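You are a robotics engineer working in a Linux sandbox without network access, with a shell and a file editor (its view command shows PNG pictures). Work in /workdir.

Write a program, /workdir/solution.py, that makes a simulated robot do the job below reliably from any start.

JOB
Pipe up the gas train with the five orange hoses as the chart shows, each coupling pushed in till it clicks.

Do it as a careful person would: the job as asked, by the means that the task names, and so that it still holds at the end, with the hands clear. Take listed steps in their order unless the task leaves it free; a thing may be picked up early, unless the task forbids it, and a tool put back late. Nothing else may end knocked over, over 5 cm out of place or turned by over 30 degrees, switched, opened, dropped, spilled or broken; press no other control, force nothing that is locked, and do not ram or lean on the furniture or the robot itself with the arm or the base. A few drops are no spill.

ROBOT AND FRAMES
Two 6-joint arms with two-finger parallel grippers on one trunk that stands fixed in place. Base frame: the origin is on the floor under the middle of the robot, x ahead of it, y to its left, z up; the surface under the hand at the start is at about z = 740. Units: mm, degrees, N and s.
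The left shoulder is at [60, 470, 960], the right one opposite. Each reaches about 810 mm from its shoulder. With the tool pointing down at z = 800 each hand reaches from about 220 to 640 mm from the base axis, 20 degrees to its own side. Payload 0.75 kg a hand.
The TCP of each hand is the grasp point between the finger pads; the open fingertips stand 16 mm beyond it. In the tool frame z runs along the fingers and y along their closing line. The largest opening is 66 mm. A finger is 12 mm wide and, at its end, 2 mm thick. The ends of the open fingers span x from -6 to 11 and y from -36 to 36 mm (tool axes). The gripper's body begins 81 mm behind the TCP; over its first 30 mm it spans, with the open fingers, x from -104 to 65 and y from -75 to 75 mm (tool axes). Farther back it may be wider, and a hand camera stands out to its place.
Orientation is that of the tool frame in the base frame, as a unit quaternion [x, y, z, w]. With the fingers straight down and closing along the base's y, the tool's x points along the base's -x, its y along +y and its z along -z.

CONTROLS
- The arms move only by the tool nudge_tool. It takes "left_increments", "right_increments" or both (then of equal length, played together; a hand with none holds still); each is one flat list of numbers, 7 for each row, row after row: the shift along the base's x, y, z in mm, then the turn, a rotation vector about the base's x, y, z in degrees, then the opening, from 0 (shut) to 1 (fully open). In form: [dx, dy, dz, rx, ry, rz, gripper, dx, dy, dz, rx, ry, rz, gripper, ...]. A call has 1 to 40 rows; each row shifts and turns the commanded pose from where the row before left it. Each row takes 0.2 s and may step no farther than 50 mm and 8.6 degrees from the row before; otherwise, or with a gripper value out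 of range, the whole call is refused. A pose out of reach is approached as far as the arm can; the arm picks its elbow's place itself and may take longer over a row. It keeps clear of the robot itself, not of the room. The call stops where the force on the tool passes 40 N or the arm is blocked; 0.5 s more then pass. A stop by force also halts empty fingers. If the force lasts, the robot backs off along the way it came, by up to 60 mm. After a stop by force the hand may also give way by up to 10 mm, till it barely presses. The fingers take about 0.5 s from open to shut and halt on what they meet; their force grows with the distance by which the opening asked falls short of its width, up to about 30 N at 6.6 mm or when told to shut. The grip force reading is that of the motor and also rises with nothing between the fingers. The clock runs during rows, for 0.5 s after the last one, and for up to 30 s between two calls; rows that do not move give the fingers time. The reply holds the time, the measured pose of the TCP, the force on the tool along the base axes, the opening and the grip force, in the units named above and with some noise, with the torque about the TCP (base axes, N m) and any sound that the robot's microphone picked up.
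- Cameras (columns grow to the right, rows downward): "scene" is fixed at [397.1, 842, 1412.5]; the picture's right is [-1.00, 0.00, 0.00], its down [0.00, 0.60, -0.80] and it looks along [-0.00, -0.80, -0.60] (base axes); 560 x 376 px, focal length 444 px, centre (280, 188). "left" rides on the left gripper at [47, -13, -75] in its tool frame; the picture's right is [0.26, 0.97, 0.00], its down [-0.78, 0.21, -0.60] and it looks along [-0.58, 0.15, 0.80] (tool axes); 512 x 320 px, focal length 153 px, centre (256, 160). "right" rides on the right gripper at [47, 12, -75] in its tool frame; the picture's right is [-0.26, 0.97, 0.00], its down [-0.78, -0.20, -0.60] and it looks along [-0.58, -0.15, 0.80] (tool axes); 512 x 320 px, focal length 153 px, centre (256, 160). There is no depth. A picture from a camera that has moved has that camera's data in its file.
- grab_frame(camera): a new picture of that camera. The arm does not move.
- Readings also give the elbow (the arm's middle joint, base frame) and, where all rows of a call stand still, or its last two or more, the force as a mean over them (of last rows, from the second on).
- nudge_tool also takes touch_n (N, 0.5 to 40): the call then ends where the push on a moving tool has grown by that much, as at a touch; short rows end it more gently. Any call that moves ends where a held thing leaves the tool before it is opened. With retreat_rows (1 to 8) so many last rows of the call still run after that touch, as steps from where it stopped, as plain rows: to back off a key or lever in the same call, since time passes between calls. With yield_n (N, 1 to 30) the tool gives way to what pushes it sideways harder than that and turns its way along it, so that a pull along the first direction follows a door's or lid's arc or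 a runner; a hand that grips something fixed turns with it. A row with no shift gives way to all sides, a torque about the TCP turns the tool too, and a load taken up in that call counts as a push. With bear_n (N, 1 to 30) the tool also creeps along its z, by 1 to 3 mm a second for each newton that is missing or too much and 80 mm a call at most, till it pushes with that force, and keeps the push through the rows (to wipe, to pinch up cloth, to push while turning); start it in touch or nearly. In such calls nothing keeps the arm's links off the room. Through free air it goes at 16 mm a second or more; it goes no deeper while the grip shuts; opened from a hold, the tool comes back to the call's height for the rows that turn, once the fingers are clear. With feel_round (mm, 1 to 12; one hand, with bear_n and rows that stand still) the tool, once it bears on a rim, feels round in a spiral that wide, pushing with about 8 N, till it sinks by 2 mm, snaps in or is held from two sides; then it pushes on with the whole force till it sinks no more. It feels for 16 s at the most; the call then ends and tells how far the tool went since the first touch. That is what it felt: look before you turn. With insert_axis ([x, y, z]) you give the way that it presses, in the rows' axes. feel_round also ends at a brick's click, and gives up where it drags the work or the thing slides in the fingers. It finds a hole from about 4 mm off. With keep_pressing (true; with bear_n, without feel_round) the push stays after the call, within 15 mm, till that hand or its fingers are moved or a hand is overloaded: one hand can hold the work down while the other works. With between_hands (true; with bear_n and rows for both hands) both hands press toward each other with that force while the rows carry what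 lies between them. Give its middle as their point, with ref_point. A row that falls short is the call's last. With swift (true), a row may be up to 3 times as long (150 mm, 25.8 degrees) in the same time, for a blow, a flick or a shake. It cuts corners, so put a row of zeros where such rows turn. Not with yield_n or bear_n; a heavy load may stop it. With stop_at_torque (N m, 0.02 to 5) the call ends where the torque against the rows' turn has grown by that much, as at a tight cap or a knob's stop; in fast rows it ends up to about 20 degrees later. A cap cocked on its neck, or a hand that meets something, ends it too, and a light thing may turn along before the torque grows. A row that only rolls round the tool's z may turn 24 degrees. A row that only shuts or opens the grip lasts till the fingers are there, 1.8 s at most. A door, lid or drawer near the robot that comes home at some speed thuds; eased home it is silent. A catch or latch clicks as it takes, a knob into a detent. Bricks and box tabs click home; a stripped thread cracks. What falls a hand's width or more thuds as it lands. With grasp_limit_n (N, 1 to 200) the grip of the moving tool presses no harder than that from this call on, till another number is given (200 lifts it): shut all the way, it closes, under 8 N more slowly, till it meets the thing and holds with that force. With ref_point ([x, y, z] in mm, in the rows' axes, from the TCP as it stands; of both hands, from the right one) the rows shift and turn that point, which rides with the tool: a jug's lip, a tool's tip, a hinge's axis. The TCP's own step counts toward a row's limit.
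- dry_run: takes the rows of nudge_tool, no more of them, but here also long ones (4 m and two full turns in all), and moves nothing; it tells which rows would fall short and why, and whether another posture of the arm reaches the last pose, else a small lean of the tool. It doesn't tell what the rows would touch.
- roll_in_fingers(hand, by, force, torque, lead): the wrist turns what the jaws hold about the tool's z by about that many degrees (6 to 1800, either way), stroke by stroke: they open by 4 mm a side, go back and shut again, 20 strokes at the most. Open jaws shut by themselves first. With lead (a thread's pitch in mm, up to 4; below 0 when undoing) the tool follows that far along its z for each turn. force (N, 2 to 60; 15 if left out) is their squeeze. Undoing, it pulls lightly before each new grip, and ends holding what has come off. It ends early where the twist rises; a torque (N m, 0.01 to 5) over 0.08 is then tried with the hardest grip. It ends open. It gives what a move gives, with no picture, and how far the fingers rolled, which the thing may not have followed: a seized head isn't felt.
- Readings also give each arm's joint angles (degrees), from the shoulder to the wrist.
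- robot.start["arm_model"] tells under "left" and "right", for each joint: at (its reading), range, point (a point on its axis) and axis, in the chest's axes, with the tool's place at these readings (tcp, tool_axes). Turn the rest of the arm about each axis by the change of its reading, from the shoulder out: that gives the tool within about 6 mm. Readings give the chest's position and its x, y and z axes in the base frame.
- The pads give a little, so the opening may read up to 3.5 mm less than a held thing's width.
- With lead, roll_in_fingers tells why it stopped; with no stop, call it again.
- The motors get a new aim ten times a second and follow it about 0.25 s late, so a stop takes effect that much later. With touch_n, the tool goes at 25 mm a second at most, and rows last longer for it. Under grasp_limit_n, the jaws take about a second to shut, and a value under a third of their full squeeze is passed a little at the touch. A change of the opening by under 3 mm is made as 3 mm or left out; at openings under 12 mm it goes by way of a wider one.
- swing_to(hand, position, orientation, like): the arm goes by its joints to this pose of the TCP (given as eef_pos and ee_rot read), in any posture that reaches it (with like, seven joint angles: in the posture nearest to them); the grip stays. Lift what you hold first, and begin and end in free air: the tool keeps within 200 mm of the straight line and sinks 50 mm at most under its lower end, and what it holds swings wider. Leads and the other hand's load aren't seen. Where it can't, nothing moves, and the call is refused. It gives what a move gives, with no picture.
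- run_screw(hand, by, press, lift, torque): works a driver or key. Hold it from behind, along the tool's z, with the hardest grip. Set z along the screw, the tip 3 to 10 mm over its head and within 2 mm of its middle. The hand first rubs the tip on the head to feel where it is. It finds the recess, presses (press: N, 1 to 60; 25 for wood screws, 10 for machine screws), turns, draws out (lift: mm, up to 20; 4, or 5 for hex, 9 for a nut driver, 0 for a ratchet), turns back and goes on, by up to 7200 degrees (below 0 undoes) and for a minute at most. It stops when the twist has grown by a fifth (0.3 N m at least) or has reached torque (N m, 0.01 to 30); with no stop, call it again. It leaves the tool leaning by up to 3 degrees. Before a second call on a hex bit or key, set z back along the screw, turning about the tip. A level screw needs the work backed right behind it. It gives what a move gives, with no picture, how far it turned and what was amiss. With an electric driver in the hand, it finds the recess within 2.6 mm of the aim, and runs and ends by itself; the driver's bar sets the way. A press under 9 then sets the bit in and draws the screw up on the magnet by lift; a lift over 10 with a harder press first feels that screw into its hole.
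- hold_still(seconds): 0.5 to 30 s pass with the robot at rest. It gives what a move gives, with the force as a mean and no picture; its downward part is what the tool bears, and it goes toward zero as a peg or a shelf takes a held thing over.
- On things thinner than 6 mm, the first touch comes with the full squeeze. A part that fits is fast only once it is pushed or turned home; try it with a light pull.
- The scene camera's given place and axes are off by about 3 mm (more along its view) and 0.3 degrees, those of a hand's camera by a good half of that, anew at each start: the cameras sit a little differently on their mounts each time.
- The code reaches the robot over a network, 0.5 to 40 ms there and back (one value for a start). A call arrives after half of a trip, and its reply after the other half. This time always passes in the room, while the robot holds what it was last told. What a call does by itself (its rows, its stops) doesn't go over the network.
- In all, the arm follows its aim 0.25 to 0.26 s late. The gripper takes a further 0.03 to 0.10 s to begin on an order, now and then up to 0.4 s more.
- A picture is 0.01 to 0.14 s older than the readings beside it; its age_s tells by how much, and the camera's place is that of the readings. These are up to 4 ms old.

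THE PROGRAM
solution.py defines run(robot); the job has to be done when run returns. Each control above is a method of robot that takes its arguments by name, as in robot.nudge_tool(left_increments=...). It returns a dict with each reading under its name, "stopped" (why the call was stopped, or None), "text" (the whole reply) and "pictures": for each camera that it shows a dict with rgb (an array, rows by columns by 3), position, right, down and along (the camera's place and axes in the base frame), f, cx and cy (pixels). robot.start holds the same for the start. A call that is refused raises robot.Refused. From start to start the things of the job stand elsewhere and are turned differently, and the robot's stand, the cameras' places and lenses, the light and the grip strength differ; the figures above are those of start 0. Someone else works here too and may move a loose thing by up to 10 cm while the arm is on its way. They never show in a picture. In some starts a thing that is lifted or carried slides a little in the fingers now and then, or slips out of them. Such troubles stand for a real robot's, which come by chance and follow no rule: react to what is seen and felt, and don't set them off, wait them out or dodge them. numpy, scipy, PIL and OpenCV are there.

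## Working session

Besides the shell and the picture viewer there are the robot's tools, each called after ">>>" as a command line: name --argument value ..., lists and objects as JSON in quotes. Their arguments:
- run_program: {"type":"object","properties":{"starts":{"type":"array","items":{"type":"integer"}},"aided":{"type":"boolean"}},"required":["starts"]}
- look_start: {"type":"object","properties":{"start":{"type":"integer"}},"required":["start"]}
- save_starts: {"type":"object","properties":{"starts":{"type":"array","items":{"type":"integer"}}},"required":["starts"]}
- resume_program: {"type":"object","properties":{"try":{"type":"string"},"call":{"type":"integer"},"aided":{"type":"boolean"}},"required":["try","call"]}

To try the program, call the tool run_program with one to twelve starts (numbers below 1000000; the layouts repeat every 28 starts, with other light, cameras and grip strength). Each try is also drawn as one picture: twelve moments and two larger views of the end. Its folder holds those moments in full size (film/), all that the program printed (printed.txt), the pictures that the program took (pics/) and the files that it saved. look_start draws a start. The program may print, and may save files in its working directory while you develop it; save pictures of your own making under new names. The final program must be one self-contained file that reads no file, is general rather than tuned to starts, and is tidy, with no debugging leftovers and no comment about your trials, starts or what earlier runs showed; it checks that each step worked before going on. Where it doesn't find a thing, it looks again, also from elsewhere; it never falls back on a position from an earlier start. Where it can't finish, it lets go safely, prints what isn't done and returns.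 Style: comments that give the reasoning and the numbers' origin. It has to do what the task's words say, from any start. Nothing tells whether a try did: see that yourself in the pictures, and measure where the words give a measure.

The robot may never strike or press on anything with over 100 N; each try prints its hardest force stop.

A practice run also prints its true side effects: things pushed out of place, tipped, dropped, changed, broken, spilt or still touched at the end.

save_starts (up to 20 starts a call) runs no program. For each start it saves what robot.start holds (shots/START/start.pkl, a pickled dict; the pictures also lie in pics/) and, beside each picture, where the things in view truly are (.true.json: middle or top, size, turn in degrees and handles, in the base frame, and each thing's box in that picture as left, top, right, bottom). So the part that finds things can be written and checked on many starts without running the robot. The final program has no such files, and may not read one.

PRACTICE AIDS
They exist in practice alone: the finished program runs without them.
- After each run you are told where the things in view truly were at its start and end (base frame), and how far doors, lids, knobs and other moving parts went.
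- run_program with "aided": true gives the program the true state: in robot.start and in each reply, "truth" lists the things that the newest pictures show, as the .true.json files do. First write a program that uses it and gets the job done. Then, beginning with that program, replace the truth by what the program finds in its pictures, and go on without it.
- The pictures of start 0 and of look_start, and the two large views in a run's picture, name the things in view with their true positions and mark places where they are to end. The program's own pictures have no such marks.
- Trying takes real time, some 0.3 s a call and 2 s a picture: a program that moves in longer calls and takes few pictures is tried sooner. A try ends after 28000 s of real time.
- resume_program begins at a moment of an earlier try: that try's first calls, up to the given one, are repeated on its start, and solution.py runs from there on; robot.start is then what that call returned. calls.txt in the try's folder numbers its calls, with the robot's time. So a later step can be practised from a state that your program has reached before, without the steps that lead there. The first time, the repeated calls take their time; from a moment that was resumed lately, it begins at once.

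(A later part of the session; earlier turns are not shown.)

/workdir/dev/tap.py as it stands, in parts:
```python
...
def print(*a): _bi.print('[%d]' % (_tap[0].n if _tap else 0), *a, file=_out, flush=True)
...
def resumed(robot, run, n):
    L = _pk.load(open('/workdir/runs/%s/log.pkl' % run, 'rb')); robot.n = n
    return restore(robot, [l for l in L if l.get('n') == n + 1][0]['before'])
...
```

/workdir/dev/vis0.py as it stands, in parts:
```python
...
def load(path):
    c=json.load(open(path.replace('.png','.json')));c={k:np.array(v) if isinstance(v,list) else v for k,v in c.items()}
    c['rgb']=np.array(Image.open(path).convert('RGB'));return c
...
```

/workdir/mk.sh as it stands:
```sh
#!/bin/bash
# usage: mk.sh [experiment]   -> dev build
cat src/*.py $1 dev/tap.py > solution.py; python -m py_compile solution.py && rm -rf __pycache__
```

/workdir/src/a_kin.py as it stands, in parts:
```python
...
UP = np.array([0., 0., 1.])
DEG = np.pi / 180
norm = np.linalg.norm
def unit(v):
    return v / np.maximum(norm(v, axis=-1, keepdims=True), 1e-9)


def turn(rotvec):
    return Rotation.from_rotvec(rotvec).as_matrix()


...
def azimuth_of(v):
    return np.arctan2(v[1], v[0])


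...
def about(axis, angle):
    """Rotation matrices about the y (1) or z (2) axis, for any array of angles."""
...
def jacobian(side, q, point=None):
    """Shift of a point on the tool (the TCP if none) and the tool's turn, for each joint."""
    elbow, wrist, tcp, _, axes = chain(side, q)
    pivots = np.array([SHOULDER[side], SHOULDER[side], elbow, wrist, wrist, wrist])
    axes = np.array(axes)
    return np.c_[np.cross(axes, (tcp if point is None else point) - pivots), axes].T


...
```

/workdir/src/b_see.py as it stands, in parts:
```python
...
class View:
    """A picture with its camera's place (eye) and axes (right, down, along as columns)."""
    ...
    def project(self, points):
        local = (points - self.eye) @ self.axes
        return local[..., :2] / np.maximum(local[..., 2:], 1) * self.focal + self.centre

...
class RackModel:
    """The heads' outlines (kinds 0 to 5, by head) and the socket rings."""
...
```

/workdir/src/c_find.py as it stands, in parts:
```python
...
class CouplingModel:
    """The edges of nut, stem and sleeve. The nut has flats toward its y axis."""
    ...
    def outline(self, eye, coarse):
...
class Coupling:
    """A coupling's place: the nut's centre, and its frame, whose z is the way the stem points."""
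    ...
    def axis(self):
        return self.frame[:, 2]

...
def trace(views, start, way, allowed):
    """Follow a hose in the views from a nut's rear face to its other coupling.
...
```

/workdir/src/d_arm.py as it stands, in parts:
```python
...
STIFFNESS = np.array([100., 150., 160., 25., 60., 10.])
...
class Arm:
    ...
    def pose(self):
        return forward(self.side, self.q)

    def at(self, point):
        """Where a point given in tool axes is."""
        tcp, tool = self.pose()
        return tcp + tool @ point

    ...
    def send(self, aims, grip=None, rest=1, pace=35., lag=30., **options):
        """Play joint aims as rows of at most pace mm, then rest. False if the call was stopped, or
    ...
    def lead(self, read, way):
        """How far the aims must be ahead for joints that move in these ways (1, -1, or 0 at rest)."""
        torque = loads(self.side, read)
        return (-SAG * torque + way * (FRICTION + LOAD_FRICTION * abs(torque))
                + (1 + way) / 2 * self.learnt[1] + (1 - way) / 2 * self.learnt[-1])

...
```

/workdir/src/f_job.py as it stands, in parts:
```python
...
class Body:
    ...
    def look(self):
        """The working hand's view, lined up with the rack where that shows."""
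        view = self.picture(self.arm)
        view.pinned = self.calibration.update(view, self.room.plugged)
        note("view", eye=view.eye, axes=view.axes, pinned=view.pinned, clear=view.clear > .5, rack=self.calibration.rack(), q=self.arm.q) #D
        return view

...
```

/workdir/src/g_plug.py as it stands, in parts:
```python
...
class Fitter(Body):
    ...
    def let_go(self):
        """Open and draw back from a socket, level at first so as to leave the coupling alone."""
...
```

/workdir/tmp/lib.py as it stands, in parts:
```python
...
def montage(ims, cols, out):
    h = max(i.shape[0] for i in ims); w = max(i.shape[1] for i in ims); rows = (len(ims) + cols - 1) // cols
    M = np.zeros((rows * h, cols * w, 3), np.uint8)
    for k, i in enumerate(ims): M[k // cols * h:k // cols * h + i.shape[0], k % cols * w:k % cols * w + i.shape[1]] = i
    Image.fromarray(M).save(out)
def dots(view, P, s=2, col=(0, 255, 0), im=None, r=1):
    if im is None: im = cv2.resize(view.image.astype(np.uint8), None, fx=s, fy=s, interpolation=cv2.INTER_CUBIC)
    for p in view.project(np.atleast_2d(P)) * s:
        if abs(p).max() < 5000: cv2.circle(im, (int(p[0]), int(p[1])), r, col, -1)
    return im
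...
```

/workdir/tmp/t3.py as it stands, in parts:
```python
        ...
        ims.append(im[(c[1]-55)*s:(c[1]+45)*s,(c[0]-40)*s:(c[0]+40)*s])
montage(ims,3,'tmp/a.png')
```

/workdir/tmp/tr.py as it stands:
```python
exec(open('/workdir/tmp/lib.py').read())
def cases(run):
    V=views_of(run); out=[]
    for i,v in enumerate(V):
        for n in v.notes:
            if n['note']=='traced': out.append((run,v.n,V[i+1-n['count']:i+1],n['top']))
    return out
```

```bash
cd /workdir; cat > tmp/t4.py <<'E'
exec(open('/workdir/tmp/lib.py').read())
H=[h for h in pickle.load(open('/workdir/tmp/held.pkl','rb')) if h['run'][-1] in '012' and h['T']['tilt']<12 and h['T']['centre'][2]>891]
def mk(h):
    v=View(dict(rgb=h['rgb'],f=h['f'],cx=h['c'][0],cy=h['c'][1],position=h['eye'],right=h['axes'][:,0],down=h['axes'][:,1],along=h['axes'][:,2])); v.clear=h['clear'].astype(np.float32); return v
def evaluate(fit,verbose=True):
    R=[]
    for h in H:
        v=mk(h); c=fit(v,h); o,A=h['rack']
        az=azimuth_of(c.centre-v.eye); F=about(2,az)
        e=(((c.centre-o)@A+[555,60,0]-h['T']['centre'])@A.T)@F; e0=(((h['centre']-o)@A+[555,60,0]-h['T']['centre'])@A.T)@F
        t=(c.axis@F)[:2]/DEG; roll=(azimuth_of(c.frame[:,1])/DEG-h['T']['yaw']+30)%60-30
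        R.append([*e,norm(t)-h['T']['tilt'],*t,h['T']['tilt'],roll,c.score])
        if verbose: print(h['run'],h['n'],h['cam'][0],'old',e0.round(1),'new',e.round(1),'tilt',t.round(1),'true',h['T']['tilt'],'roll %.0f'%roll,'%.2f'%c.score,'elev %.0f'%(np.arcsin(unit(v.eye-c.centre)[2])/DEG))
    R=np.array(R);print('mean',R.mean(0),'sd',R.std(0));return R
def fit(v,h):
    tries=[]
    for roll in (0,15,30,45):
        c=Coupling(h['centre'],h['frame'][:,2],turn(h['frame'][:,2]*roll*DEG)@h['frame'][:,1])
        c.score=c.fit([v],(2,1.5,3),np.array([4,6,8])*DEG,4); tries.append(c)
    return max(tries,key=lambda c:c.score)
if __name__=='__main__': evaluate(fit)
E
python tmp/t4.py | awk 'NR%2==0 || /mean/' | cut -c1-170
```

```text
015_start0 45 r old [-1.   1.1  0.9] new [-0.8  1.2  0.9] tilt [-0.7 -1.2] true 4 roll -29 0.85 elev 4
015_start0 52 r old [-1.2 -0.1  0.7] new [-1.  -0.2  0.6] tilt [-1.2  0.7] true 4 roll 28 0.87 elev 4
015_start0 92 l old [ 0.3 -0.1 -0.5] new [ 0.3 -0.1 -0.5] tilt [ 0.3 -0.3] true 2 roll 28 0.81 elev 5
015_start0 147 r old [ 0.2  0.  -0. ] new [ 1.6 -0.  -0. ] tilt [-0.4 -0. ] true 3 roll 30 0.79 elev -8
015_start0 155 r old [1.5 0.2 0.1] new [1.8 0.2 0. ] tilt [ 0.  -0.1] true 4 roll 29 0.83 elev -7
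015_start0 253 l old [ 2.3 -0.2 -0.1] new [ 2.2 -0.3 -0.1] tilt [-0.   0.1] true 1 roll 29 0.83 elev 3
015_start0 316 l old [ 0.2 -0.2 -0.5] new [ 1.1 -0.2 -0.7] tilt [-1.1 -0.8] true 4 roll -30 0.82 elev 6
015_start0 320 l old [1.7 0.6 0.3] new [2.  0.6 0.3] tilt [-1.   0.4] true 3 roll 30 0.85 elev 6
015_start0 403 l old [ 0.8 -0.1  0.2] new [ 0.9 -0.2  0.3] tilt [ 0.6 -0.1] true 2 roll 28 0.80 elev 3
015_start1 41 l old [-0.3 -0.2 -0.8] new [ 0.6 -0.3 -1. ] tilt [-6.3  0.2] true 4 roll -29 0.78 elev 6
015_start1 49 l old [ 1.5 -0.2 -0.6] new [ 1.7 -0.2 -0.6] tilt [-0.2 -0.3] true 2 roll -28 0.77 elev 4
015_start1 94 l old [-0.8 -0.   1.1] new [-0.8 -0.   1.1] tilt [ 0.2 -0.1] true 2 roll -30 0.75 elev 5
015_start1 137 l old [ 0.5 -0.2  1.1] new [ 3.6 -0.2  0.6] tilt [-3.   0.9] true 7 roll -29 0.79 elev -5
015_start1 151 l old [-0.3 -0.5  0.3] new [ 2.4 -0.5 -0. ] tilt [-1.7  0.2] true 6 roll -29 0.77 elev -7
015_start1 301 l old [ 1.7 -0.3 -1. ] new [ 3.  -0.2 -1.3] tilt [-0.4 -1.4] true 6 roll -29 0.77 elev 1
015_start1 349 r old [ 1.8 -0.6  0.3] new [ 1.7 -0.5  0.1] tilt [-2.1 -0.6] true 1 roll -28 0.79 elev -4
015_start2 40 l old [ 1.1 -0.2 -0.8] new [ 1.6 -0.2 -0.9] tilt [-1.4  0.2] true 2 roll 29 0.86 elev 7
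015_start2 44 l old [ 1.2 -0.8  0.1] new [ 0.8 -0.8 -0.1] tilt [-2.6  0.1] true 2 roll -30 0.77 elev 7
015_start2 97 l old [-0.8 -0.   0.1] new [-0.6  0.1  0. ] tilt [-0.3 -0.5] true 3 roll -28 0.81 elev 4
015_start2 140 r old [-1.7  0.3  0.5] new [ 1.7  0.3 -0.1] tilt [-0.3 -0.3] true 6 roll -28 0.75 elev -4
015_start2 144 r old [-0.7  0.4  0.7] new [2.6 0.3 0. ] tilt [0.1 0.1] true 8 roll -29 0.76 elev -4
019_start0 44 l old [ 2.2 -0.7  0. ] new [ 2.3 -0.7 -0. ] tilt [-1.2  0.3] true 4 roll 30 0.87 elev -6
019_start0 99 r old [ 0.   0.8 -1. ] new [ 0.   0.7 -1. ] tilt [ 0.7 -0.2] true 2 roll 28 0.85 elev 10
019_start0 104 r old [ 0.8  0.5 -0.7] new [ 1.3  0.5 -0.8] tilt [-1.9  0. ] true 2 roll 29 0.83 elev 10
019_start0 142 r old [0.9 0.1 0. ] new [ 1.5 -0.  -0.1] tilt [-2.  -0.3] true 2 roll 29 0.86 elev 10
019_start0 195 l old [ 1.5 -0.3  0.4] new [ 1.6 -0.3  0.4] tilt [0.3 0.4] true 4 roll 28 0.85 elev -5
019_start0 231 l old [ 1.8 -0.1 -0.2] new [ 2.  -0.2 -0.3] tilt [-1.5 -0.6] true 5 roll 29 0.83 elev -4
019_start0 269 l old [ 2.6 -0.  -0.3] new [ 2.9 -0.  -0.4] tilt [-2.2  0.2] true 5 roll 30 0.85 elev -5
019_start0 336 r old [-1.1  0.4  0.2] new [-1.1  0.3  0.2] tilt [ 1.4 -0.4] true 4 roll 29 0.77 elev -8
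019_start0 374 r old [-1.   0.2  0.1] new [-0.6  0.2  0.1] tilt [-1.3 -0.9] true 7 roll 29 0.78 elev -7
019_start0 412 r old [-0.2  0.3  0.4] new [0.4 0.3 0.5] tilt [-1.   0.1] true 3 roll 28 0.81 elev -23
019_start0 479 r old [-2.1 -0.6  0.2] new [-1.9 -0.7  0.1] tilt [0.4 0.4] true 3 roll -29 0.87 elev 5
019_start0 484 r old [-2.3  0.2  1. ] new [-2.7  0.2  1. ] tilt [0.6 0.2] true 3 roll -29 0.85 elev 5
019_start0 532 r old [1.8 0.1 0.1] new [1.9 0.1 0.1] tilt [-0.6 -0.2] true 2 roll 29 0.70 elev 4
019_start0 581 l old [-0.6  0.2  0.5] new [-0.6  0.2  0.5] tilt [0.8 0.1] true 5 roll 29 0.82 elev -8
019_start0 587 l old [0.1 0.1 0.7] new [2.  0.1 0.5] tilt [-1.   0.1] true 4 roll 29 0.85 elev -9
019_start0 619 l old [-0.1 -0.6  0.8] new [ 2.  -0.6  0.6] tilt [-1.9  0.5] true 5 roll 29 0.80 elev -10
019_start0 656 l old [0.8 0.  0.2] new [2.2 0.1 0.2] tilt [-1.   0.5] true 2 roll 30 0.87 elev -12
019_start0 721 r old [-1.4  0.1  0.6] new [-1.6  0.1  0.6] tilt [ 0.9 -0.9] true 2 roll -29 0.82 elev -7
019_start0 752 r old [ 0.6 -0.   0.1] new [ 2.2 -0.  -0. ] tilt [-2.  -0.8] true 6 roll 30 0.85 elev -6
019_start0 787 r old [ 2.3 -0.1  0.2] new [ 3.1 -0.2  0.1] tilt [-4.2 -0.2] true 7 roll 30 0.84 elev -8
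019_start0 853 l old [-1.5 -0.2  0.2] new [-1.2 -0.2  0.1] tilt [-0.9  0. ] true 3 roll 29 0.86 elev 6
019_start0 861 l old [-2.1  0.3  0.7] new [-1.9  0.3  0.7] tilt [-0.1  0.1] true 3 roll 29 0.82 elev 6
019_start0 898 l old [-2.1 -0.3  0.7] new [-2.  -0.3  0.7] tilt [0.  0.1] true 3 roll 30 0.83 elev 5
019_start0 937 l old [-1.7 -0.3  1. ] new [-1.2 -0.3  0.9] tilt [ 0.3 -0. ] true 3 roll 29 0.81 elev 5
019_start0 1001 l old [ 1.6 -0.2  0.1] new [ 2.3 -0.2  0. ] tilt [0.2 0.4] true 4 roll 30 0.86 elev -4
019_start0 1034 l old [ 2.  -0.4 -0.3] new [ 2.5 -0.4 -0.3] tilt [-2.   0.3] true 6 roll 29 0.88 elev -3
019_start0 1073 l old [ 2.3 -0.3  0.6] new [ 2.5 -0.3  0.6] tilt [-0.9  1. ] true 5 roll 29 0.87 elev -5
019_start0 1080 l old [2.3 0.1 0.9] new [ 2.5 -0.   0.9] tilt [-0.3 -0.1] true 4 roll 29 0.88 elev -6
019_start1 43 l old [-0.4  0.2  0.1] new [ 1.3  0.1 -0.2] tilt [6.2 0.2] true 3 roll -30 0.73 elev 4
019_start1 121 l old [-1.5 -0.   0.9] new [-1.4 -0.1  0.9] tilt [ 0.4 -0.4] true 2 roll -29 0.70 elev 4
019_start1 127 l old [-1.8 -0.6  0.8] new [-1.8 -0.6  0.8] tilt [0.5 0.1] true 2 roll -28 0.75 elev 5
019_start1 165 l old [-1.9 -0.5  0.9] new [-1.7 -0.5  0.7] tilt [-2.9 -0. ] true 3 roll -27 0.75 elev 2
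019_start1 203 l old [-2.1 -0.7  0.1] new [-1.8 -0.7  0.1] tilt [ 0.3 -0.1] true 3 roll -28 0.79 elev -0
019_start1 267 l old [ 2.1 -0.4 -0.2] new [ 2.2 -0.4 -0.2] tilt [-0.4  0.2] true 3 roll 30 0.85 elev 6
019_start1 313 r old [ 1.7  0.3 -0.1] new [ 1.5  0.4 -0. ] tilt [0.9 0.8] true 1 roll -27 0.75 elev 2
019_start1 319 r old [ 1.4 -0.4 -0.1] new [ 1.7 -0.4 -0.2] tilt [-0.6 -0.2] true 1 roll -30 0.77 elev 3
019_start1 357 r old [ 2.1 -0.6  0.2] new [ 2.3 -0.6  0.2] tilt [-0.2 -0.4] true 1 roll -28 0.75 elev 2
019_start1 392 r old [1.5 0.1 0.4] new [2.  0.1 0.3] tilt [-1.1 -0. ] true 3 roll -29 0.80 elev -3
019_start1 477 r old [2.5 0.  0.4] new [2.7 0.  0.3] tilt [ 0.3 -0.5] true 4 roll 30 0.80 elev -8
019_start1 485 r old [ 2.5 -0.5  0.2] new [ 2.2 -0.5  0.1] tilt [-1.  -0.5] true 5 roll -30 0.77 elev -6
019_start1 523 r old [2.7 0.3 0.6] new [3.1 0.2 0.6] tilt [-2.3 -0.5] true 3 roll -30 0.76 elev -13
019_start1 560 r old [ 0.4 -0.   0.9] new [ 0.7 -0.   0.9] tilt [-1.1 -0.2] true 3 roll -28 0.70 elev -16
019_start1 622 l old [ 2.5 -0.5 -0.1] new [ 3.  -0.5 -0.2] tilt [-1.4  0. ] true 1 roll 30 0.76 elev 5
019_start1 661 l old [ 1.8 -0.3  0.3] new [ 2.2 -0.2  0.2] tilt [-1.2 -0.4] true 2 roll -28 0.83 elev 5
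019_start1 667 l old [ 1.3 -0.6 -0.3] new [ 1.4 -0.6 -0.3] tilt [-1.6 -0. ] true 2 roll -29 0.82 elev 4
019_start1 704 l old [ 2.7 -0.2 -0.2] new [ 2.  -0.2 -0.1] tilt [1.  0.3] true 1 roll -24 0.79 elev 5
019_start1 751 l old [-0.8 -0.6  0.3] new [-0.3 -0.6  0.2] tilt [-1.1 -0. ] true 4 roll -28 0.75 elev -3
019_start1 789 l old [-1.3 -0.6  0.4] new [-0.7 -0.6  0.3] tilt [-1.3 -0.1] true 8 roll -28 0.79 elev -3
019_start1 823 l old [-0.7 -0.5  0.8] new [-0.4 -0.5  0.8] tilt [-2.9  0.3] true 8 roll -27 0.80 elev -3
019_start1 831 l old [-0.2 -0.1  0.6] new [ 0.4 -0.1  0.3] tilt [-4.4 -0.4] true 8 roll -28 0.80 elev -5
019_start1 869 l old [ 2.3  0.3 -0.5] new [ 2.3  0.3 -0.5] tilt [0.4 0.4] true 1 roll -30 0.66 elev 4
019_start1 912 l old [ 1.  -0.1 -0.2] new [ 1.7 -0.1 -0.4] tilt [-4.1  1.3] true 6 roll -30 0.76 elev 7
019_start1 1016 l old [ 2.1 -0.3 -0.2] new [ 1.9 -0.3 -0.1] tilt [-3.6  0.7] true 7 roll -29 0.74 elev 2
019_start1 1087 r old [ 2.2 -0.7  0.5] new [ 2.6 -0.8  0.5] tilt [ 0.4 -0.5] true 3 roll -29 0.83 elev -6
019_start1 1125 r old [ 2.4 -0.2  0.6] new [ 2.6 -0.2  0.6] tilt [ 0.1 -0. ] true 3 roll -29 0.83 elev -6
019_start1 1186 r old [ 1.  -0.1 -0.8] new [ 1.4 -0.  -0.9] tilt [-0.2  0.3] true 0 roll -30 0.79 elev 16
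019_start2 47 l old [-0.8 -0.3  0.5] new [ 2.  -0.2 -0.4] tilt [-3.4  1.1] true 8 roll -30 0.83 elev 4
019_start2 53 l old [-0.8  0.4  1. ] new [1.9 0.4 0.3] tilt [ 0.1 -0. ] true 5 roll -29 0.81 elev 1
019_start2 128 l old [ 0.3 -1.   0.6] new [ 1.  -1.   0.6] tilt [-1.2 -0.1] true 4 roll 29 0.84 elev -15
019_start2 191 l old [1.9 0.1 0.1] new [2.2 0.  0. ] tilt [-2.3  0.2] true 4 roll -29 0.77 elev 3
mean [ 1.13 -0.16  0.12 -2.1  -1.01 -0.06  3.62  0.18  0.8 ] sd [ 1.54  0.34  0.53  1.84  1.73  0.49  2.04 28.78  0.05]
```

```bash
cd /workdir; cat > tmp/t5.py <<'E'
exec(open('/workdir/tmp/t4.py').read().replace("if __name__=='__main__': evaluate(fit)",""))
# pose at the true depth and tilt (tip toward the camera), other four numbers fitted
def truepose(v,h,sign=-1):
    c=fit(v,h); o,A=h['rack']; F=about(2,azimuth_of(c.centre-v.eye))
    e=(((c.centre-o)@A+[555,60,0]-h['T']['centre'])@A.T)@F
    ray=unit(c.centre-v.eye); centre=c.centre-ray*e[0]/(ray@F[:,0])
    t=(c.axis@F)[:2]; tx=sign*np.sqrt(max((h['T']['tilt']*DEG)**2-t[1]**2,0))
    axis=unit(F@[tx,t[1],-1]); d=Coupling(centre,axis,c.frame[:,1]); return d,e,c
if __name__=='__main__':
  ims=[]
  pick=[('019_start0',484),('019_start0',861),('019_start0',1073),('019_start1',789),('019_start1',622),('019_start1',127),('019_start0',374),('019_start1',357)]
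  for h in H:
    if (h['run'],h['n']) in pick:
        v=mk(h); d,e,c0=truepose(v,h); s=7; c=v.project(d.centre).astype(int)
        im=cv2.resize(v.image.astype(np.uint8),None,fx=s,fy=s,interpolation=cv2.INTER_CUBIC)
        P=CouplingModel().outline((v.eye-d.centre)@d.frame,False)[0]@d.frame.T+d.centre
        dots(v,P,s,im=im,r=2)
        P=RackModel().outline((v.eye-h['rack'][0])@h['rack'][1],False)[0]@h['rack'][1].T+h['rack'][0]
        dots(v,P,s,im=im,r=2,col=(255,0,255))
        im=np.ascontiguousarray(im[max(c[1]-75,0)*s:(c[1]+40)*s,(c[0]-35)*s:(c[0]+35)*s]); cv2.putText(im,'%d e %.1f t %d'%(h['n'],e[0],h['T']['tilt']),(5,30),0,1,(0,255,0),2); ims.append(im)
  montage(ims,4,'tmp/a.png')
E
python tmp/t5.py
```

```text
(no output)
```

View /workdir/tmp/a.png

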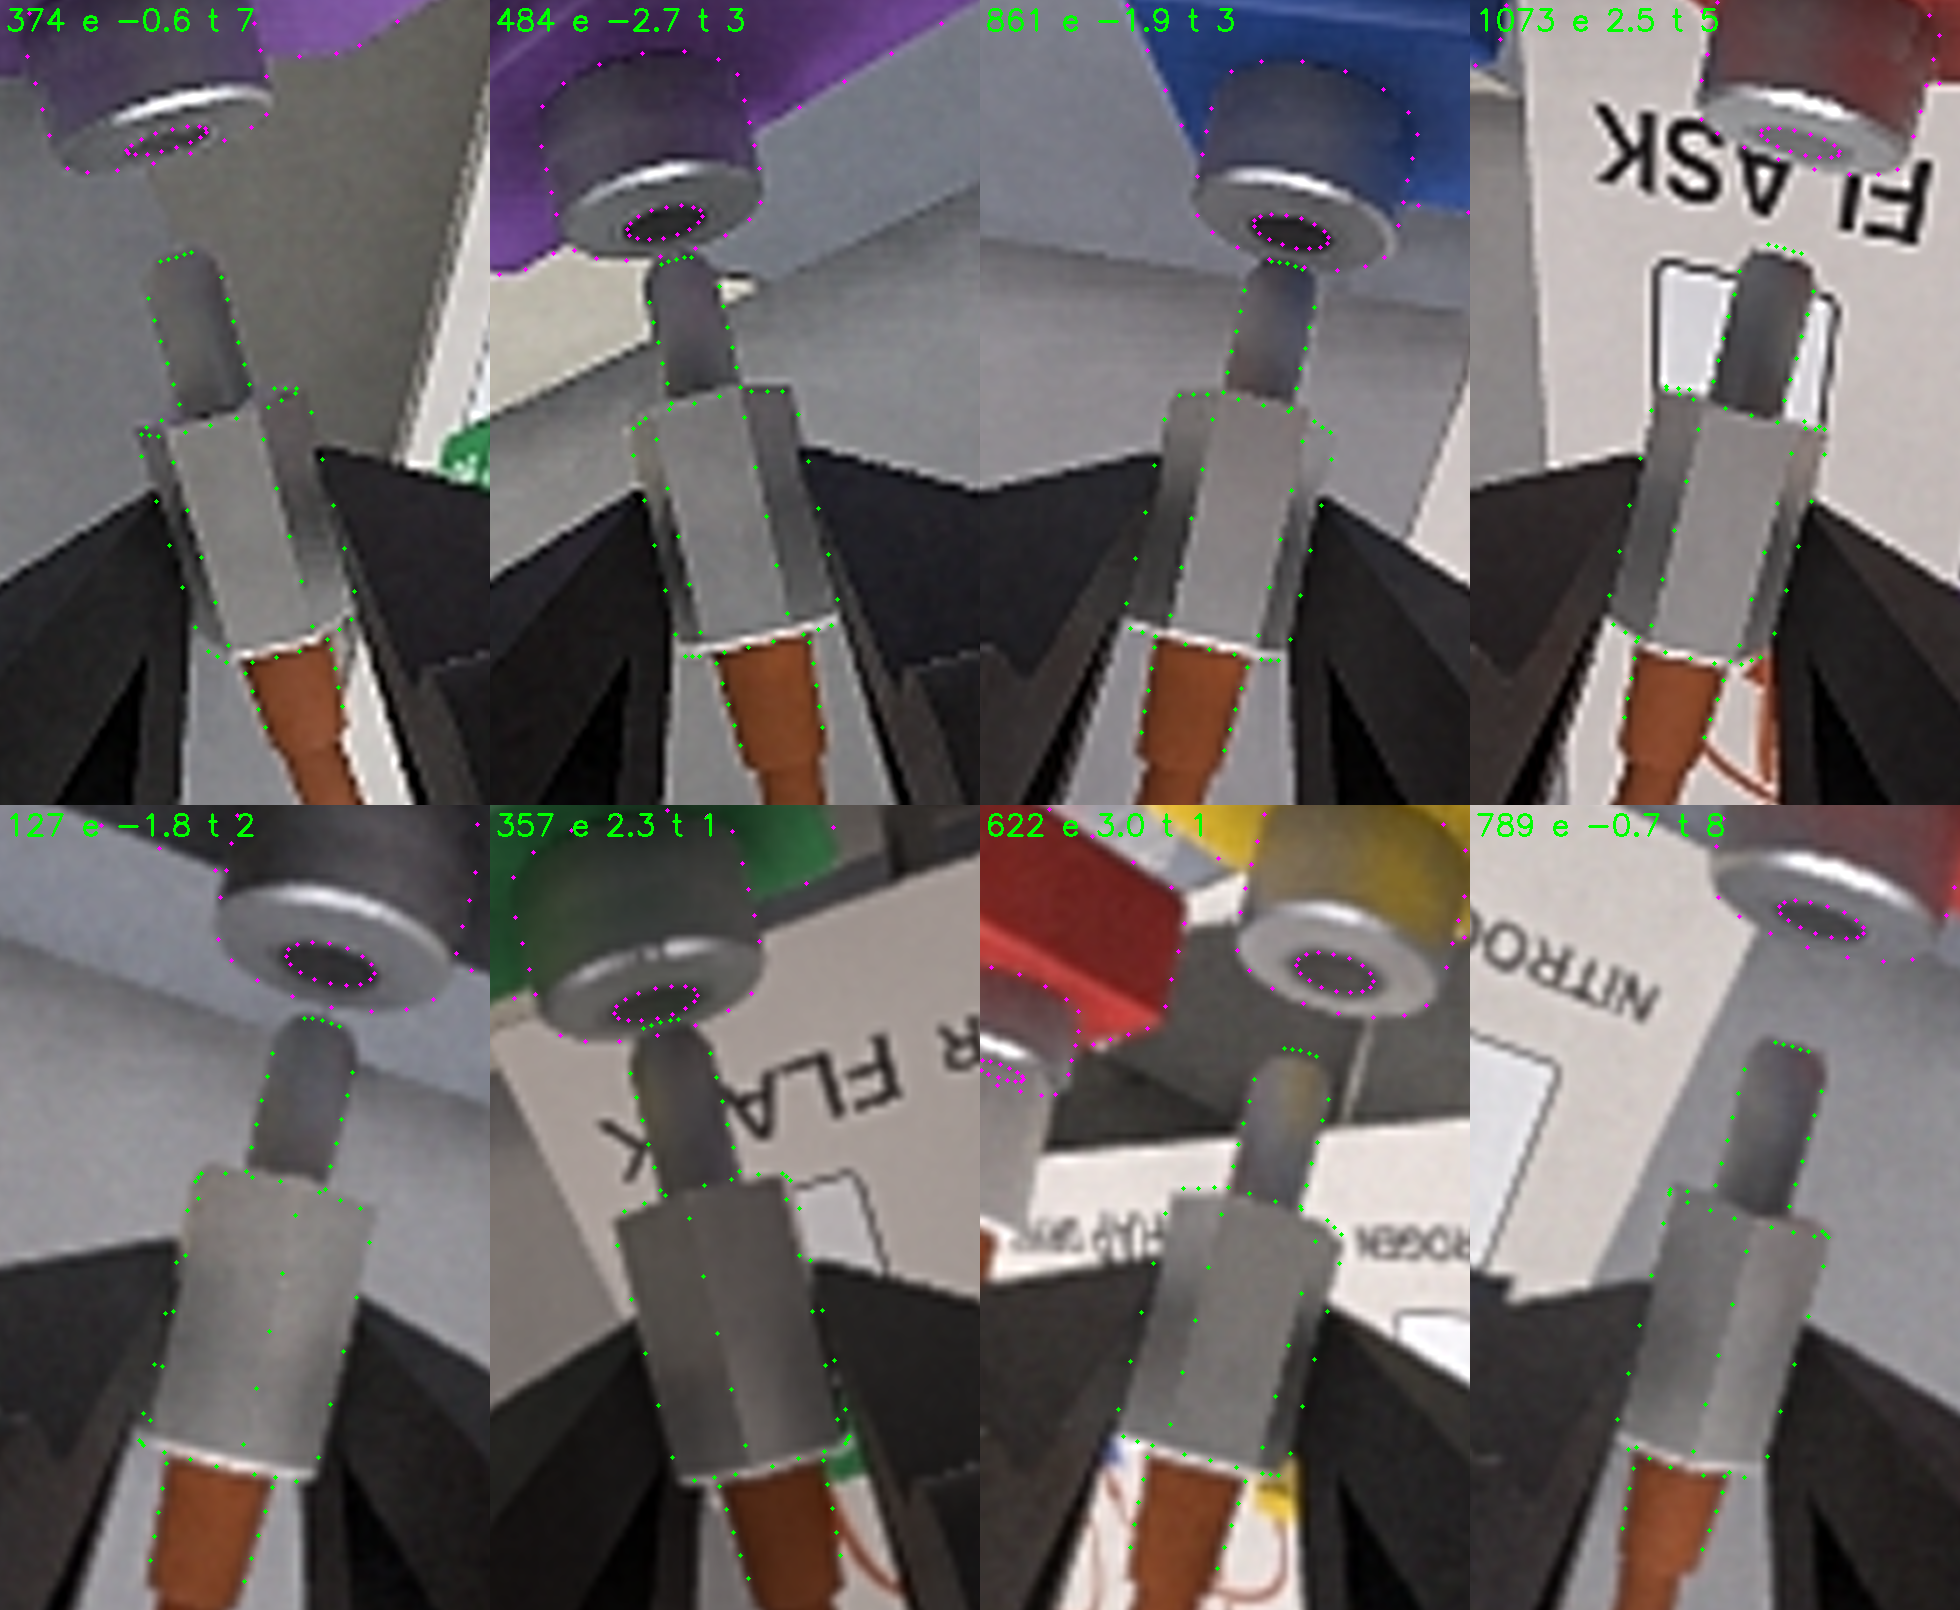

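```bash
cd /workdir; grep -E "traced|true end" runs/019_start2/out.txt | head -8;  grep -E "traced|true end" runs/019_start3/out.txt | head -8; cat > tmp/t6.py <<'E'
exec(open('/workdir/tmp/tr.py').read())
ims=[]
for run in ('019_start2','019_start3'):
    r,n,vs,top=cases(run)[1]
    curve,end,q=trace(vs,top+UP*21.8,UP,lambda p:p[...,2]<2000)
    print(n,q,end.score,end.centre,len(vs))
    for w in vs[:8]: ims.append(dots(w,curve[::2],1,r=1)[:376,:512])
    while len(ims)%4: ims.append(ims[0]*0)
montage(ims,4,'tmp/a.png')
E
python tmp/t6.py
```

```text
[229] traced q 0.85 score 0.08 4 [543.  472.1 765.3] [ 0.   0.4 -0.9] dist 210 az 93
[229]       true end [543.0, 463.0, 763.0] seen-true [0.  9.1 2.3] tilt true 23 seen 22
[234] traced q 0.87 score 0.07 7 [542.6 472.  765.6] [ 0.   0.4 -0.9] dist 209 az 94
[234]       true end [543.0, 463.0, 763.0] seen-true [-0.4  9.   2.6] tilt true 23 seen 22
[241] traced q 0.84 score 0.12 4 [542.7 472.2 765.9] [ 0.   0.4 -0.9] dist 210 az 94
[241]       true end [543.0, 463.0, 763.0] seen-true [-0.3  9.2  2.9] tilt true 23 seen 22
[249] traced q 0.80 score 0.13 8 [542.4 472.4 766.1] [ 0.   0.4 -0.9] dist 210 az 94
[249]       true end [543.0, 463.0, 763.0] seen-true [-0.6  9.4  3.1] tilt true 23 seen 23
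[433] traced q 0.49 score 0.34 4 [ 466.7 -458.   763.7] [ 0.1 -0.5 -0.9] dist 197 az -100
[433]       true end [469.0, -458.0, 763.0] seen-true [-2.3  0.   0.7] tilt true 20 seen 29
[440] traced q 0.54 score 0.47 8 [ 470.6 -457.2  765.4] [ 0.3 -0.4 -0.9] dist 195 az -99
[440]       true end [469.0, -458.0, 763.0] seen-true [1.6 0.8 2.4] tilt true 20 seen 29
[447] traced q 0.57 score 0.44 4 [ 470.2 -457.6  764. ] [ 0.2 -0.5 -0.8] dist 196 az -99
[447]       true end [469.0, -458.0, 763.0] seen-true [1.2 0.4 1. ] tilt true 20 seen 32
[454] traced q 0.59 score 0.42 8 [ 464.9 -458.6  761.5] [-0.1 -0.6 -0.8] dist 198 az -101
[454]       true end [469.0, -458.0, 763.0] seen-true [-4.1 -0.6 -1.5] tilt true 20 seen 34
234 0.8661452691725012 0.06844188400680765 [542.55 471.99 765.56] 7
440 0.5427251393083834 0.46785107977990503 [ 470.64 -457.16  765.44] 8
```

View /workdir/tmp/a.png

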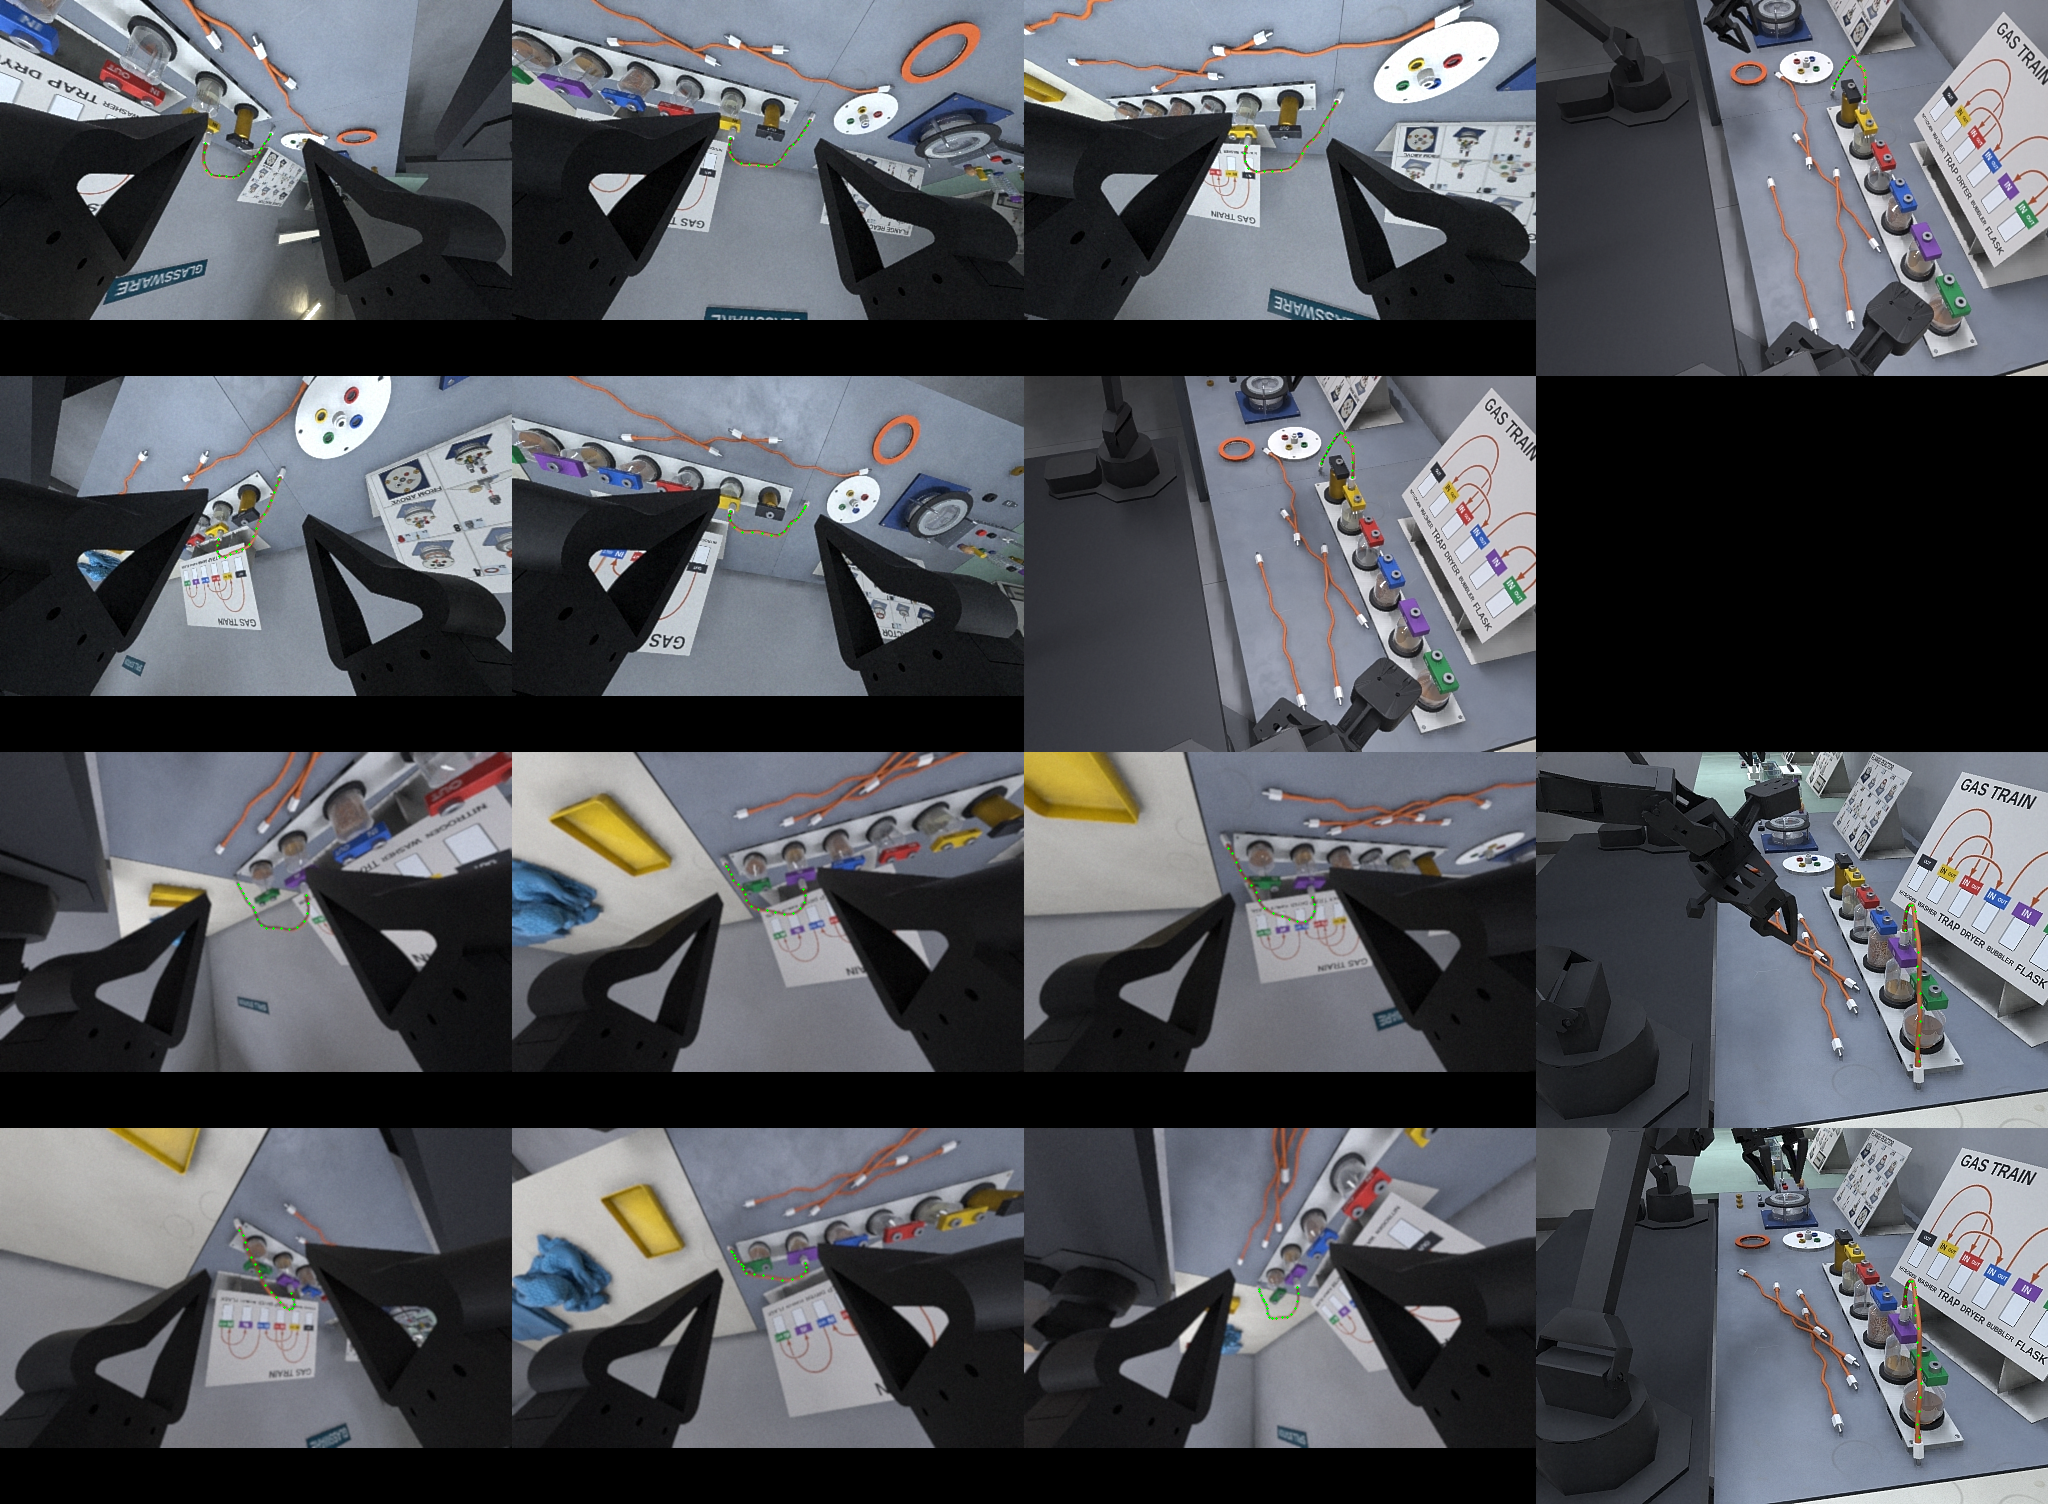

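```bash
cd /workdir; cat > dev/e10.py <<'E'

def presses(arm, forces, point, **options):
    J = jacobian(arm.side, arm.q, arm.at(point))[:3]; aims = []
    for force in forces:
        torque = J.T @ force / 1000
        aims.append(arm.read + torque / STIFFNESS + arm.lead(arm.read, 0 * torque))
    return arm.send(aims, lag=300, **options)

def run(robot):
    t = robot.start['time']
    run_, n, port = [c for c in [('015_start0', 281, 'WASHER OUT'), ('015_start1', 312, 'DRYER OUT')]
                     if abs([l for l in _pk.load(open('/workdir/runs/%s/log.pkl' % c[0], 'rb')) if l.get('n') == c[1]][0]['r']['time'] - t) < 5][0]
    job = resumed(robot, run_, n); arm = job.arm; top = job.room.port(port)
    def peek(tag):
        view = job.look(); T = min([t for t in robot.truth if t['name'] == 'hose coupling'], key=lambda t: norm(t['centre'] - top))
        return (tag, T['centre'], T['tilt'], T['foot_top_z'], arm.width)
    print(peek('start')); point = job.held.centre; p0 = arm.at(point); arm.heard = ''
    F = about(2, azimuth_of(arm.pose()[1][:, 2])); print('az', azimuth_of(arm.pose()[1][:, 2]) / DEG)
    for down, stir in ((4, 0), (4, 3), (4, 6), (4, 9), (4, 0), (4, -3), (4, -6), (4, -9), (4, 0), (8, 4), (8, 8), (8, -4), (8, -8), (12, 5), (12, -5), (15, 5), (15, -5)):
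        presses(arm, [F @ [stir, 0, -down]], point, rest=2)
        print('   down', down, 'stir', stir, (arm.at(point) - p0) @ F, arm.force @ F, arm.heard, peek(''))
        if arm.heard or arm.stopped or norm(arm.force) > 34: break
    presses(arm, [np.zeros(3)], point); job.let_go(); print(peek('end'))
E
./mk.sh dev/e10.py
```

```text
(no output)
```

>>> resume_program --try "015_start0" --call 281 --aided true

```text
start 0: the program ran to its end; ended at 382 s after 40 calls; force stops 0; side effects: none; picture: runs/020_start0/film.png
truly, at the start (base frame, mm): gas hose middle [286.0, 160.0, 744.0]; hose coupling middle [273.0, 341.0, 747.0], turned 3.0 degrees; hose coupling middle [295.0, -21.0, 747.0], turned -177.0 degrees; gas hose middle [381.0, 18.0, 744.0]; hose coupling middle [412.0, 197.0, 747.0], turned -10.0 degrees; hose coupling middle [343.0, -160.0, 747.0], turned 168.0 degrees; gas hose middle [490.0, 121.0, 744.0]; hose coupling middle [487.0, 301.0, 747.0], turned 5.0 degrees; hose coupling middle [464.0, -58.0, 747.0], turned 169.0 degrees; gas hose middle [433.0, -101.0, 744.0]; hose coupling middle [444.0, 81.0, 747.0], turned -5.0 degrees; hose coupling middle [427.0, -282.0, 747.0], turned 180.0 degrees; gas hose middle [465.0, 189.0, 745.0]; hose coupling middle [440.0, 369.0, 747.0], turned 6.0 degrees; hose coupling middle [493.0, 10.0, 748.0], turned -169.0 degrees; hose chart middle [755.0, 175.0, 913.0], turned -107.0 degrees
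truly, at the end (base frame, mm): gas hose middle [553.0, 120.0, 967.0]; hose coupling middle [553.0, 211.0, 882.0], turned 123.0 degrees; hose coupling middle [555.0, 25.0, 877.0], turned 130.0 degrees; gas hose middle [560.0, 176.0, 968.0]; hose coupling middle [555.0, 255.0, 877.0], turned 95.0 degrees; hose coupling middle [555.0, 95.0, 877.0], turned 138.0 degrees; gas hose middle [490.0, 121.0, 744.0]; hose coupling middle [487.0, 301.0, 747.0], turned 5.0 degrees; hose coupling middle [464.0, -58.0, 747.0], turned 169.0 degrees; gas hose middle [433.0, -101.0, 744.0]; hose coupling middle [444.0, 81.0, 747.0], turned -5.0 degrees; hose coupling middle [427.0, -282.0, 747.0], turned 180.0 degrees; gas hose middle [465.0, 189.0, 745.0]; hose coupling middle [440.0, 369.0, 747.0], turned 7.0 degrees; hose coupling middle [493.0, 10.0, 748.0], turned -169.0 degrees; hose chart middle [755.0, 175.0, 913.0], turned -107.0 degrees
real 34 s, 321 calls
```

```bash
cd /workdir; cat runs/020_start0/out.txt | cut -c1-200
```

```text
[282] ('start', [553.0, 210.0, 883.0], 6, [859.0, 908.0], 12.8)
[282] az 0.2908200098875881
[284]    down 4 stir 0 [-0.1 -0.1 -0.1] [ 0.7 -0.2  4.7]  ('', [553.0, 210.0, 883.0], 6, [859.0, 907.0], 12.8)
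[286]    down 4 stir 3 [ 0.  -0.  -0.2] [-1.1 -0.4  4.3]  ('', [553.0, 210.0, 883.0], 6, [859.0, 907.0], 12.8)
[288]    down 4 stir 6 [ 0.1 -0.  -0.1] [-3.9  0.   3.1]  ('', [553.0, 211.0, 883.0], 5, [859.0, 907.0], 12.8)
[290]    down 4 stir 9 [ 0.1 -0.  -0. ] [-5.1 -0.4  2.5]  ('', [553.0, 211.0, 883.0], 5, [859.0, 907.0], 12.8)
[292]    down 4 stir 0 [-0.1  0.2 -0. ] [ 1.8 -0.4  3.9]  ('', [553.0, 211.0, 883.0], 5, [859.0, 907.0], 12.8)
[294]    down 4 stir -3 [0.  0.3 0. ] [ 5.2 -0.8  4. ]  ('', [553.0, 211.0, 883.0], 5, [859.0, 907.0], 12.8)
[296]    down 4 stir -6 [0.  0.3 0. ] [ 6.4 -0.8  6. ]  ('', [553.0, 211.0, 883.0], 5, [859.0, 907.0], 12.8)
[298]    down 4 stir -9 [-0.2  0.6  0.1] [11.1 -1.3  6.1]  ('', [553.0, 211.0, 883.0], 6, [858.0, 907.0], 12.8)
[300]    down 4 stir 0 [-0.1  0.4  0. ] [ 3.4 -1.4  3.6]  ('', [553.0, 211.0, 883.0], 6, [858.0, 907.0], 12.5)
[302]    down 8 stir 4 [ 0.1  0.6 -0. ] [ 0.3 -0.2  7.8]  ('', [553.0, 211.0, 883.0], 6, [858.0, 907.0], 12.5)
[304]    down 8 stir 8 [ 0.2  0.6 -0. ] [-4.1  0.5  8. ]  ('', [553.0, 211.0, 883.0], 6, [858.0, 907.0], 12.5)
[306]    down 8 stir -4 [ 0.1  0.9 -0.3] [ 5.3 -0.5 10.8]  ('', [553.0, 211.0, 883.0], 6, [858.0, 907.0], 12.5)
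[308]    down 8 stir -8 [-0.2  1.2 -0.4] [12.1 -1.3 10. ]  ('', [553.0, 211.0, 883.0], 7, [858.0, 907.0], 12.5)
[310]    down 12 stir 5 [ 0.1  1.2 -0.5] [ 0.1 -0.4 13.4]  ('', [553.0, 211.0, 883.0], 7, [858.0, 907.0], 12.5)
[312]    down 12 stir -5 [-0.1  1.5 -0.5] [ 9.2 -1.6 16.3]  ('', [553.0, 211.0, 883.0], 7, [858.0, 907.0], 12.8)
[314]    down 15 stir 5 [ 0.2  1.4 -0.7] [ 0.2 -0.5 19.1]  ('', [553.0, 212.0, 883.0], 7, [858.0, 907.0], 12.5)
[316]    down 15 stir -5 [ 0.1  1.6 -1. ] [ 8.9 -1.7 21.3]  ('', [553.0, 212.0, 882.0], 7, [858.0, 907.0], 12.8)
[321] ('end', [553.0, 211.0, 882.0], 6, [858.0, 907.0], 23.5)
```

```bash
cd /workdir; sed -i 's/for down, stir in .*/for down, stir in ((4, 9), (4, 12), (4, 15), (4, 18), (4, 21), (4, 24), (8, 15), (8, 20), (8, 5), (12, 10), (12, 0), (15, 10), (15, 0)):/' dev/e10.py; ./mk.sh dev/e10.py
```

```text
(no output)
```

>>> resume_program --try "015_start0" --call 281 --aided true

```text
start 0: the program ran to its end; ended at 377 s after 32 calls; force stops 0; side effects: none; picture: runs/021_start0/film.png
truly, at the start (base frame, mm): gas hose middle [286.0, 160.0, 744.0]; hose coupling middle [273.0, 341.0, 747.0], turned 3.0 degrees; hose coupling middle [295.0, -21.0, 747.0], turned -177.0 degrees; gas hose middle [381.0, 18.0, 744.0]; hose coupling middle [412.0, 197.0, 747.0], turned -10.0 degrees; hose coupling middle [343.0, -160.0, 747.0], turned 168.0 degrees; gas hose middle [490.0, 121.0, 744.0]; hose coupling middle [487.0, 301.0, 747.0], turned 5.0 degrees; hose coupling middle [464.0, -58.0, 747.0], turned 169.0 degrees; gas hose middle [433.0, -101.0, 744.0]; hose coupling middle [444.0, 81.0, 747.0], turned -5.0 degrees; hose coupling middle [427.0, -282.0, 747.0], turned 180.0 degrees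; gas hose middle [465.0, 189.0, 745.0]; hose coupling middle [440.0, 369.0, 747.0], turned 6.0 degrees; hose coupling middle [493.0, 10.0, 748.0], turned -169.0 degrees; hose chart middle [755.0, 175.0, 913.0], turned -107.0 degrees
truly, at the end (base frame, mm): gas hose middle [560.0, 118.0, 968.0]; hose coupling middle [557.0, 210.0, 883.0], turned 122.0 degrees; hose coupling middle [555.0, 25.0, 877.0], turned 130.0 degrees; gas hose middle [562.0, 176.0, 968.0]; hose coupling middle [555.0, 255.0, 877.0], turned 95.0 degrees; hose coupling middle [555.0, 95.0, 877.0], turned 138.0 degrees; gas hose middle [490.0, 121.0, 744.0]; hose coupling middle [487.0, 301.0, 747.0], turned 5.0 degrees; hose coupling middle [464.0, -58.0, 747.0], turned 169.0 degrees; gas hose middle [433.0, -101.0, 744.0]; hose coupling middle [444.0, 81.0, 747.0], turned -5.0 degrees; hose coupling middle [427.0, -282.0, 747.0], turned 180.0 degrees; gas hose middle [465.0, 189.0, 745.0]; hose coupling middle [440.0, 369.0, 747.0], turned 7.0 degrees; hose chart middle [755.0, 175.0, 913.0], turned -107.0 degrees; yellow tray middle [400.0, -505.0, 757.0], turned -90.0 degrees
real 32 s, 313 calls
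```

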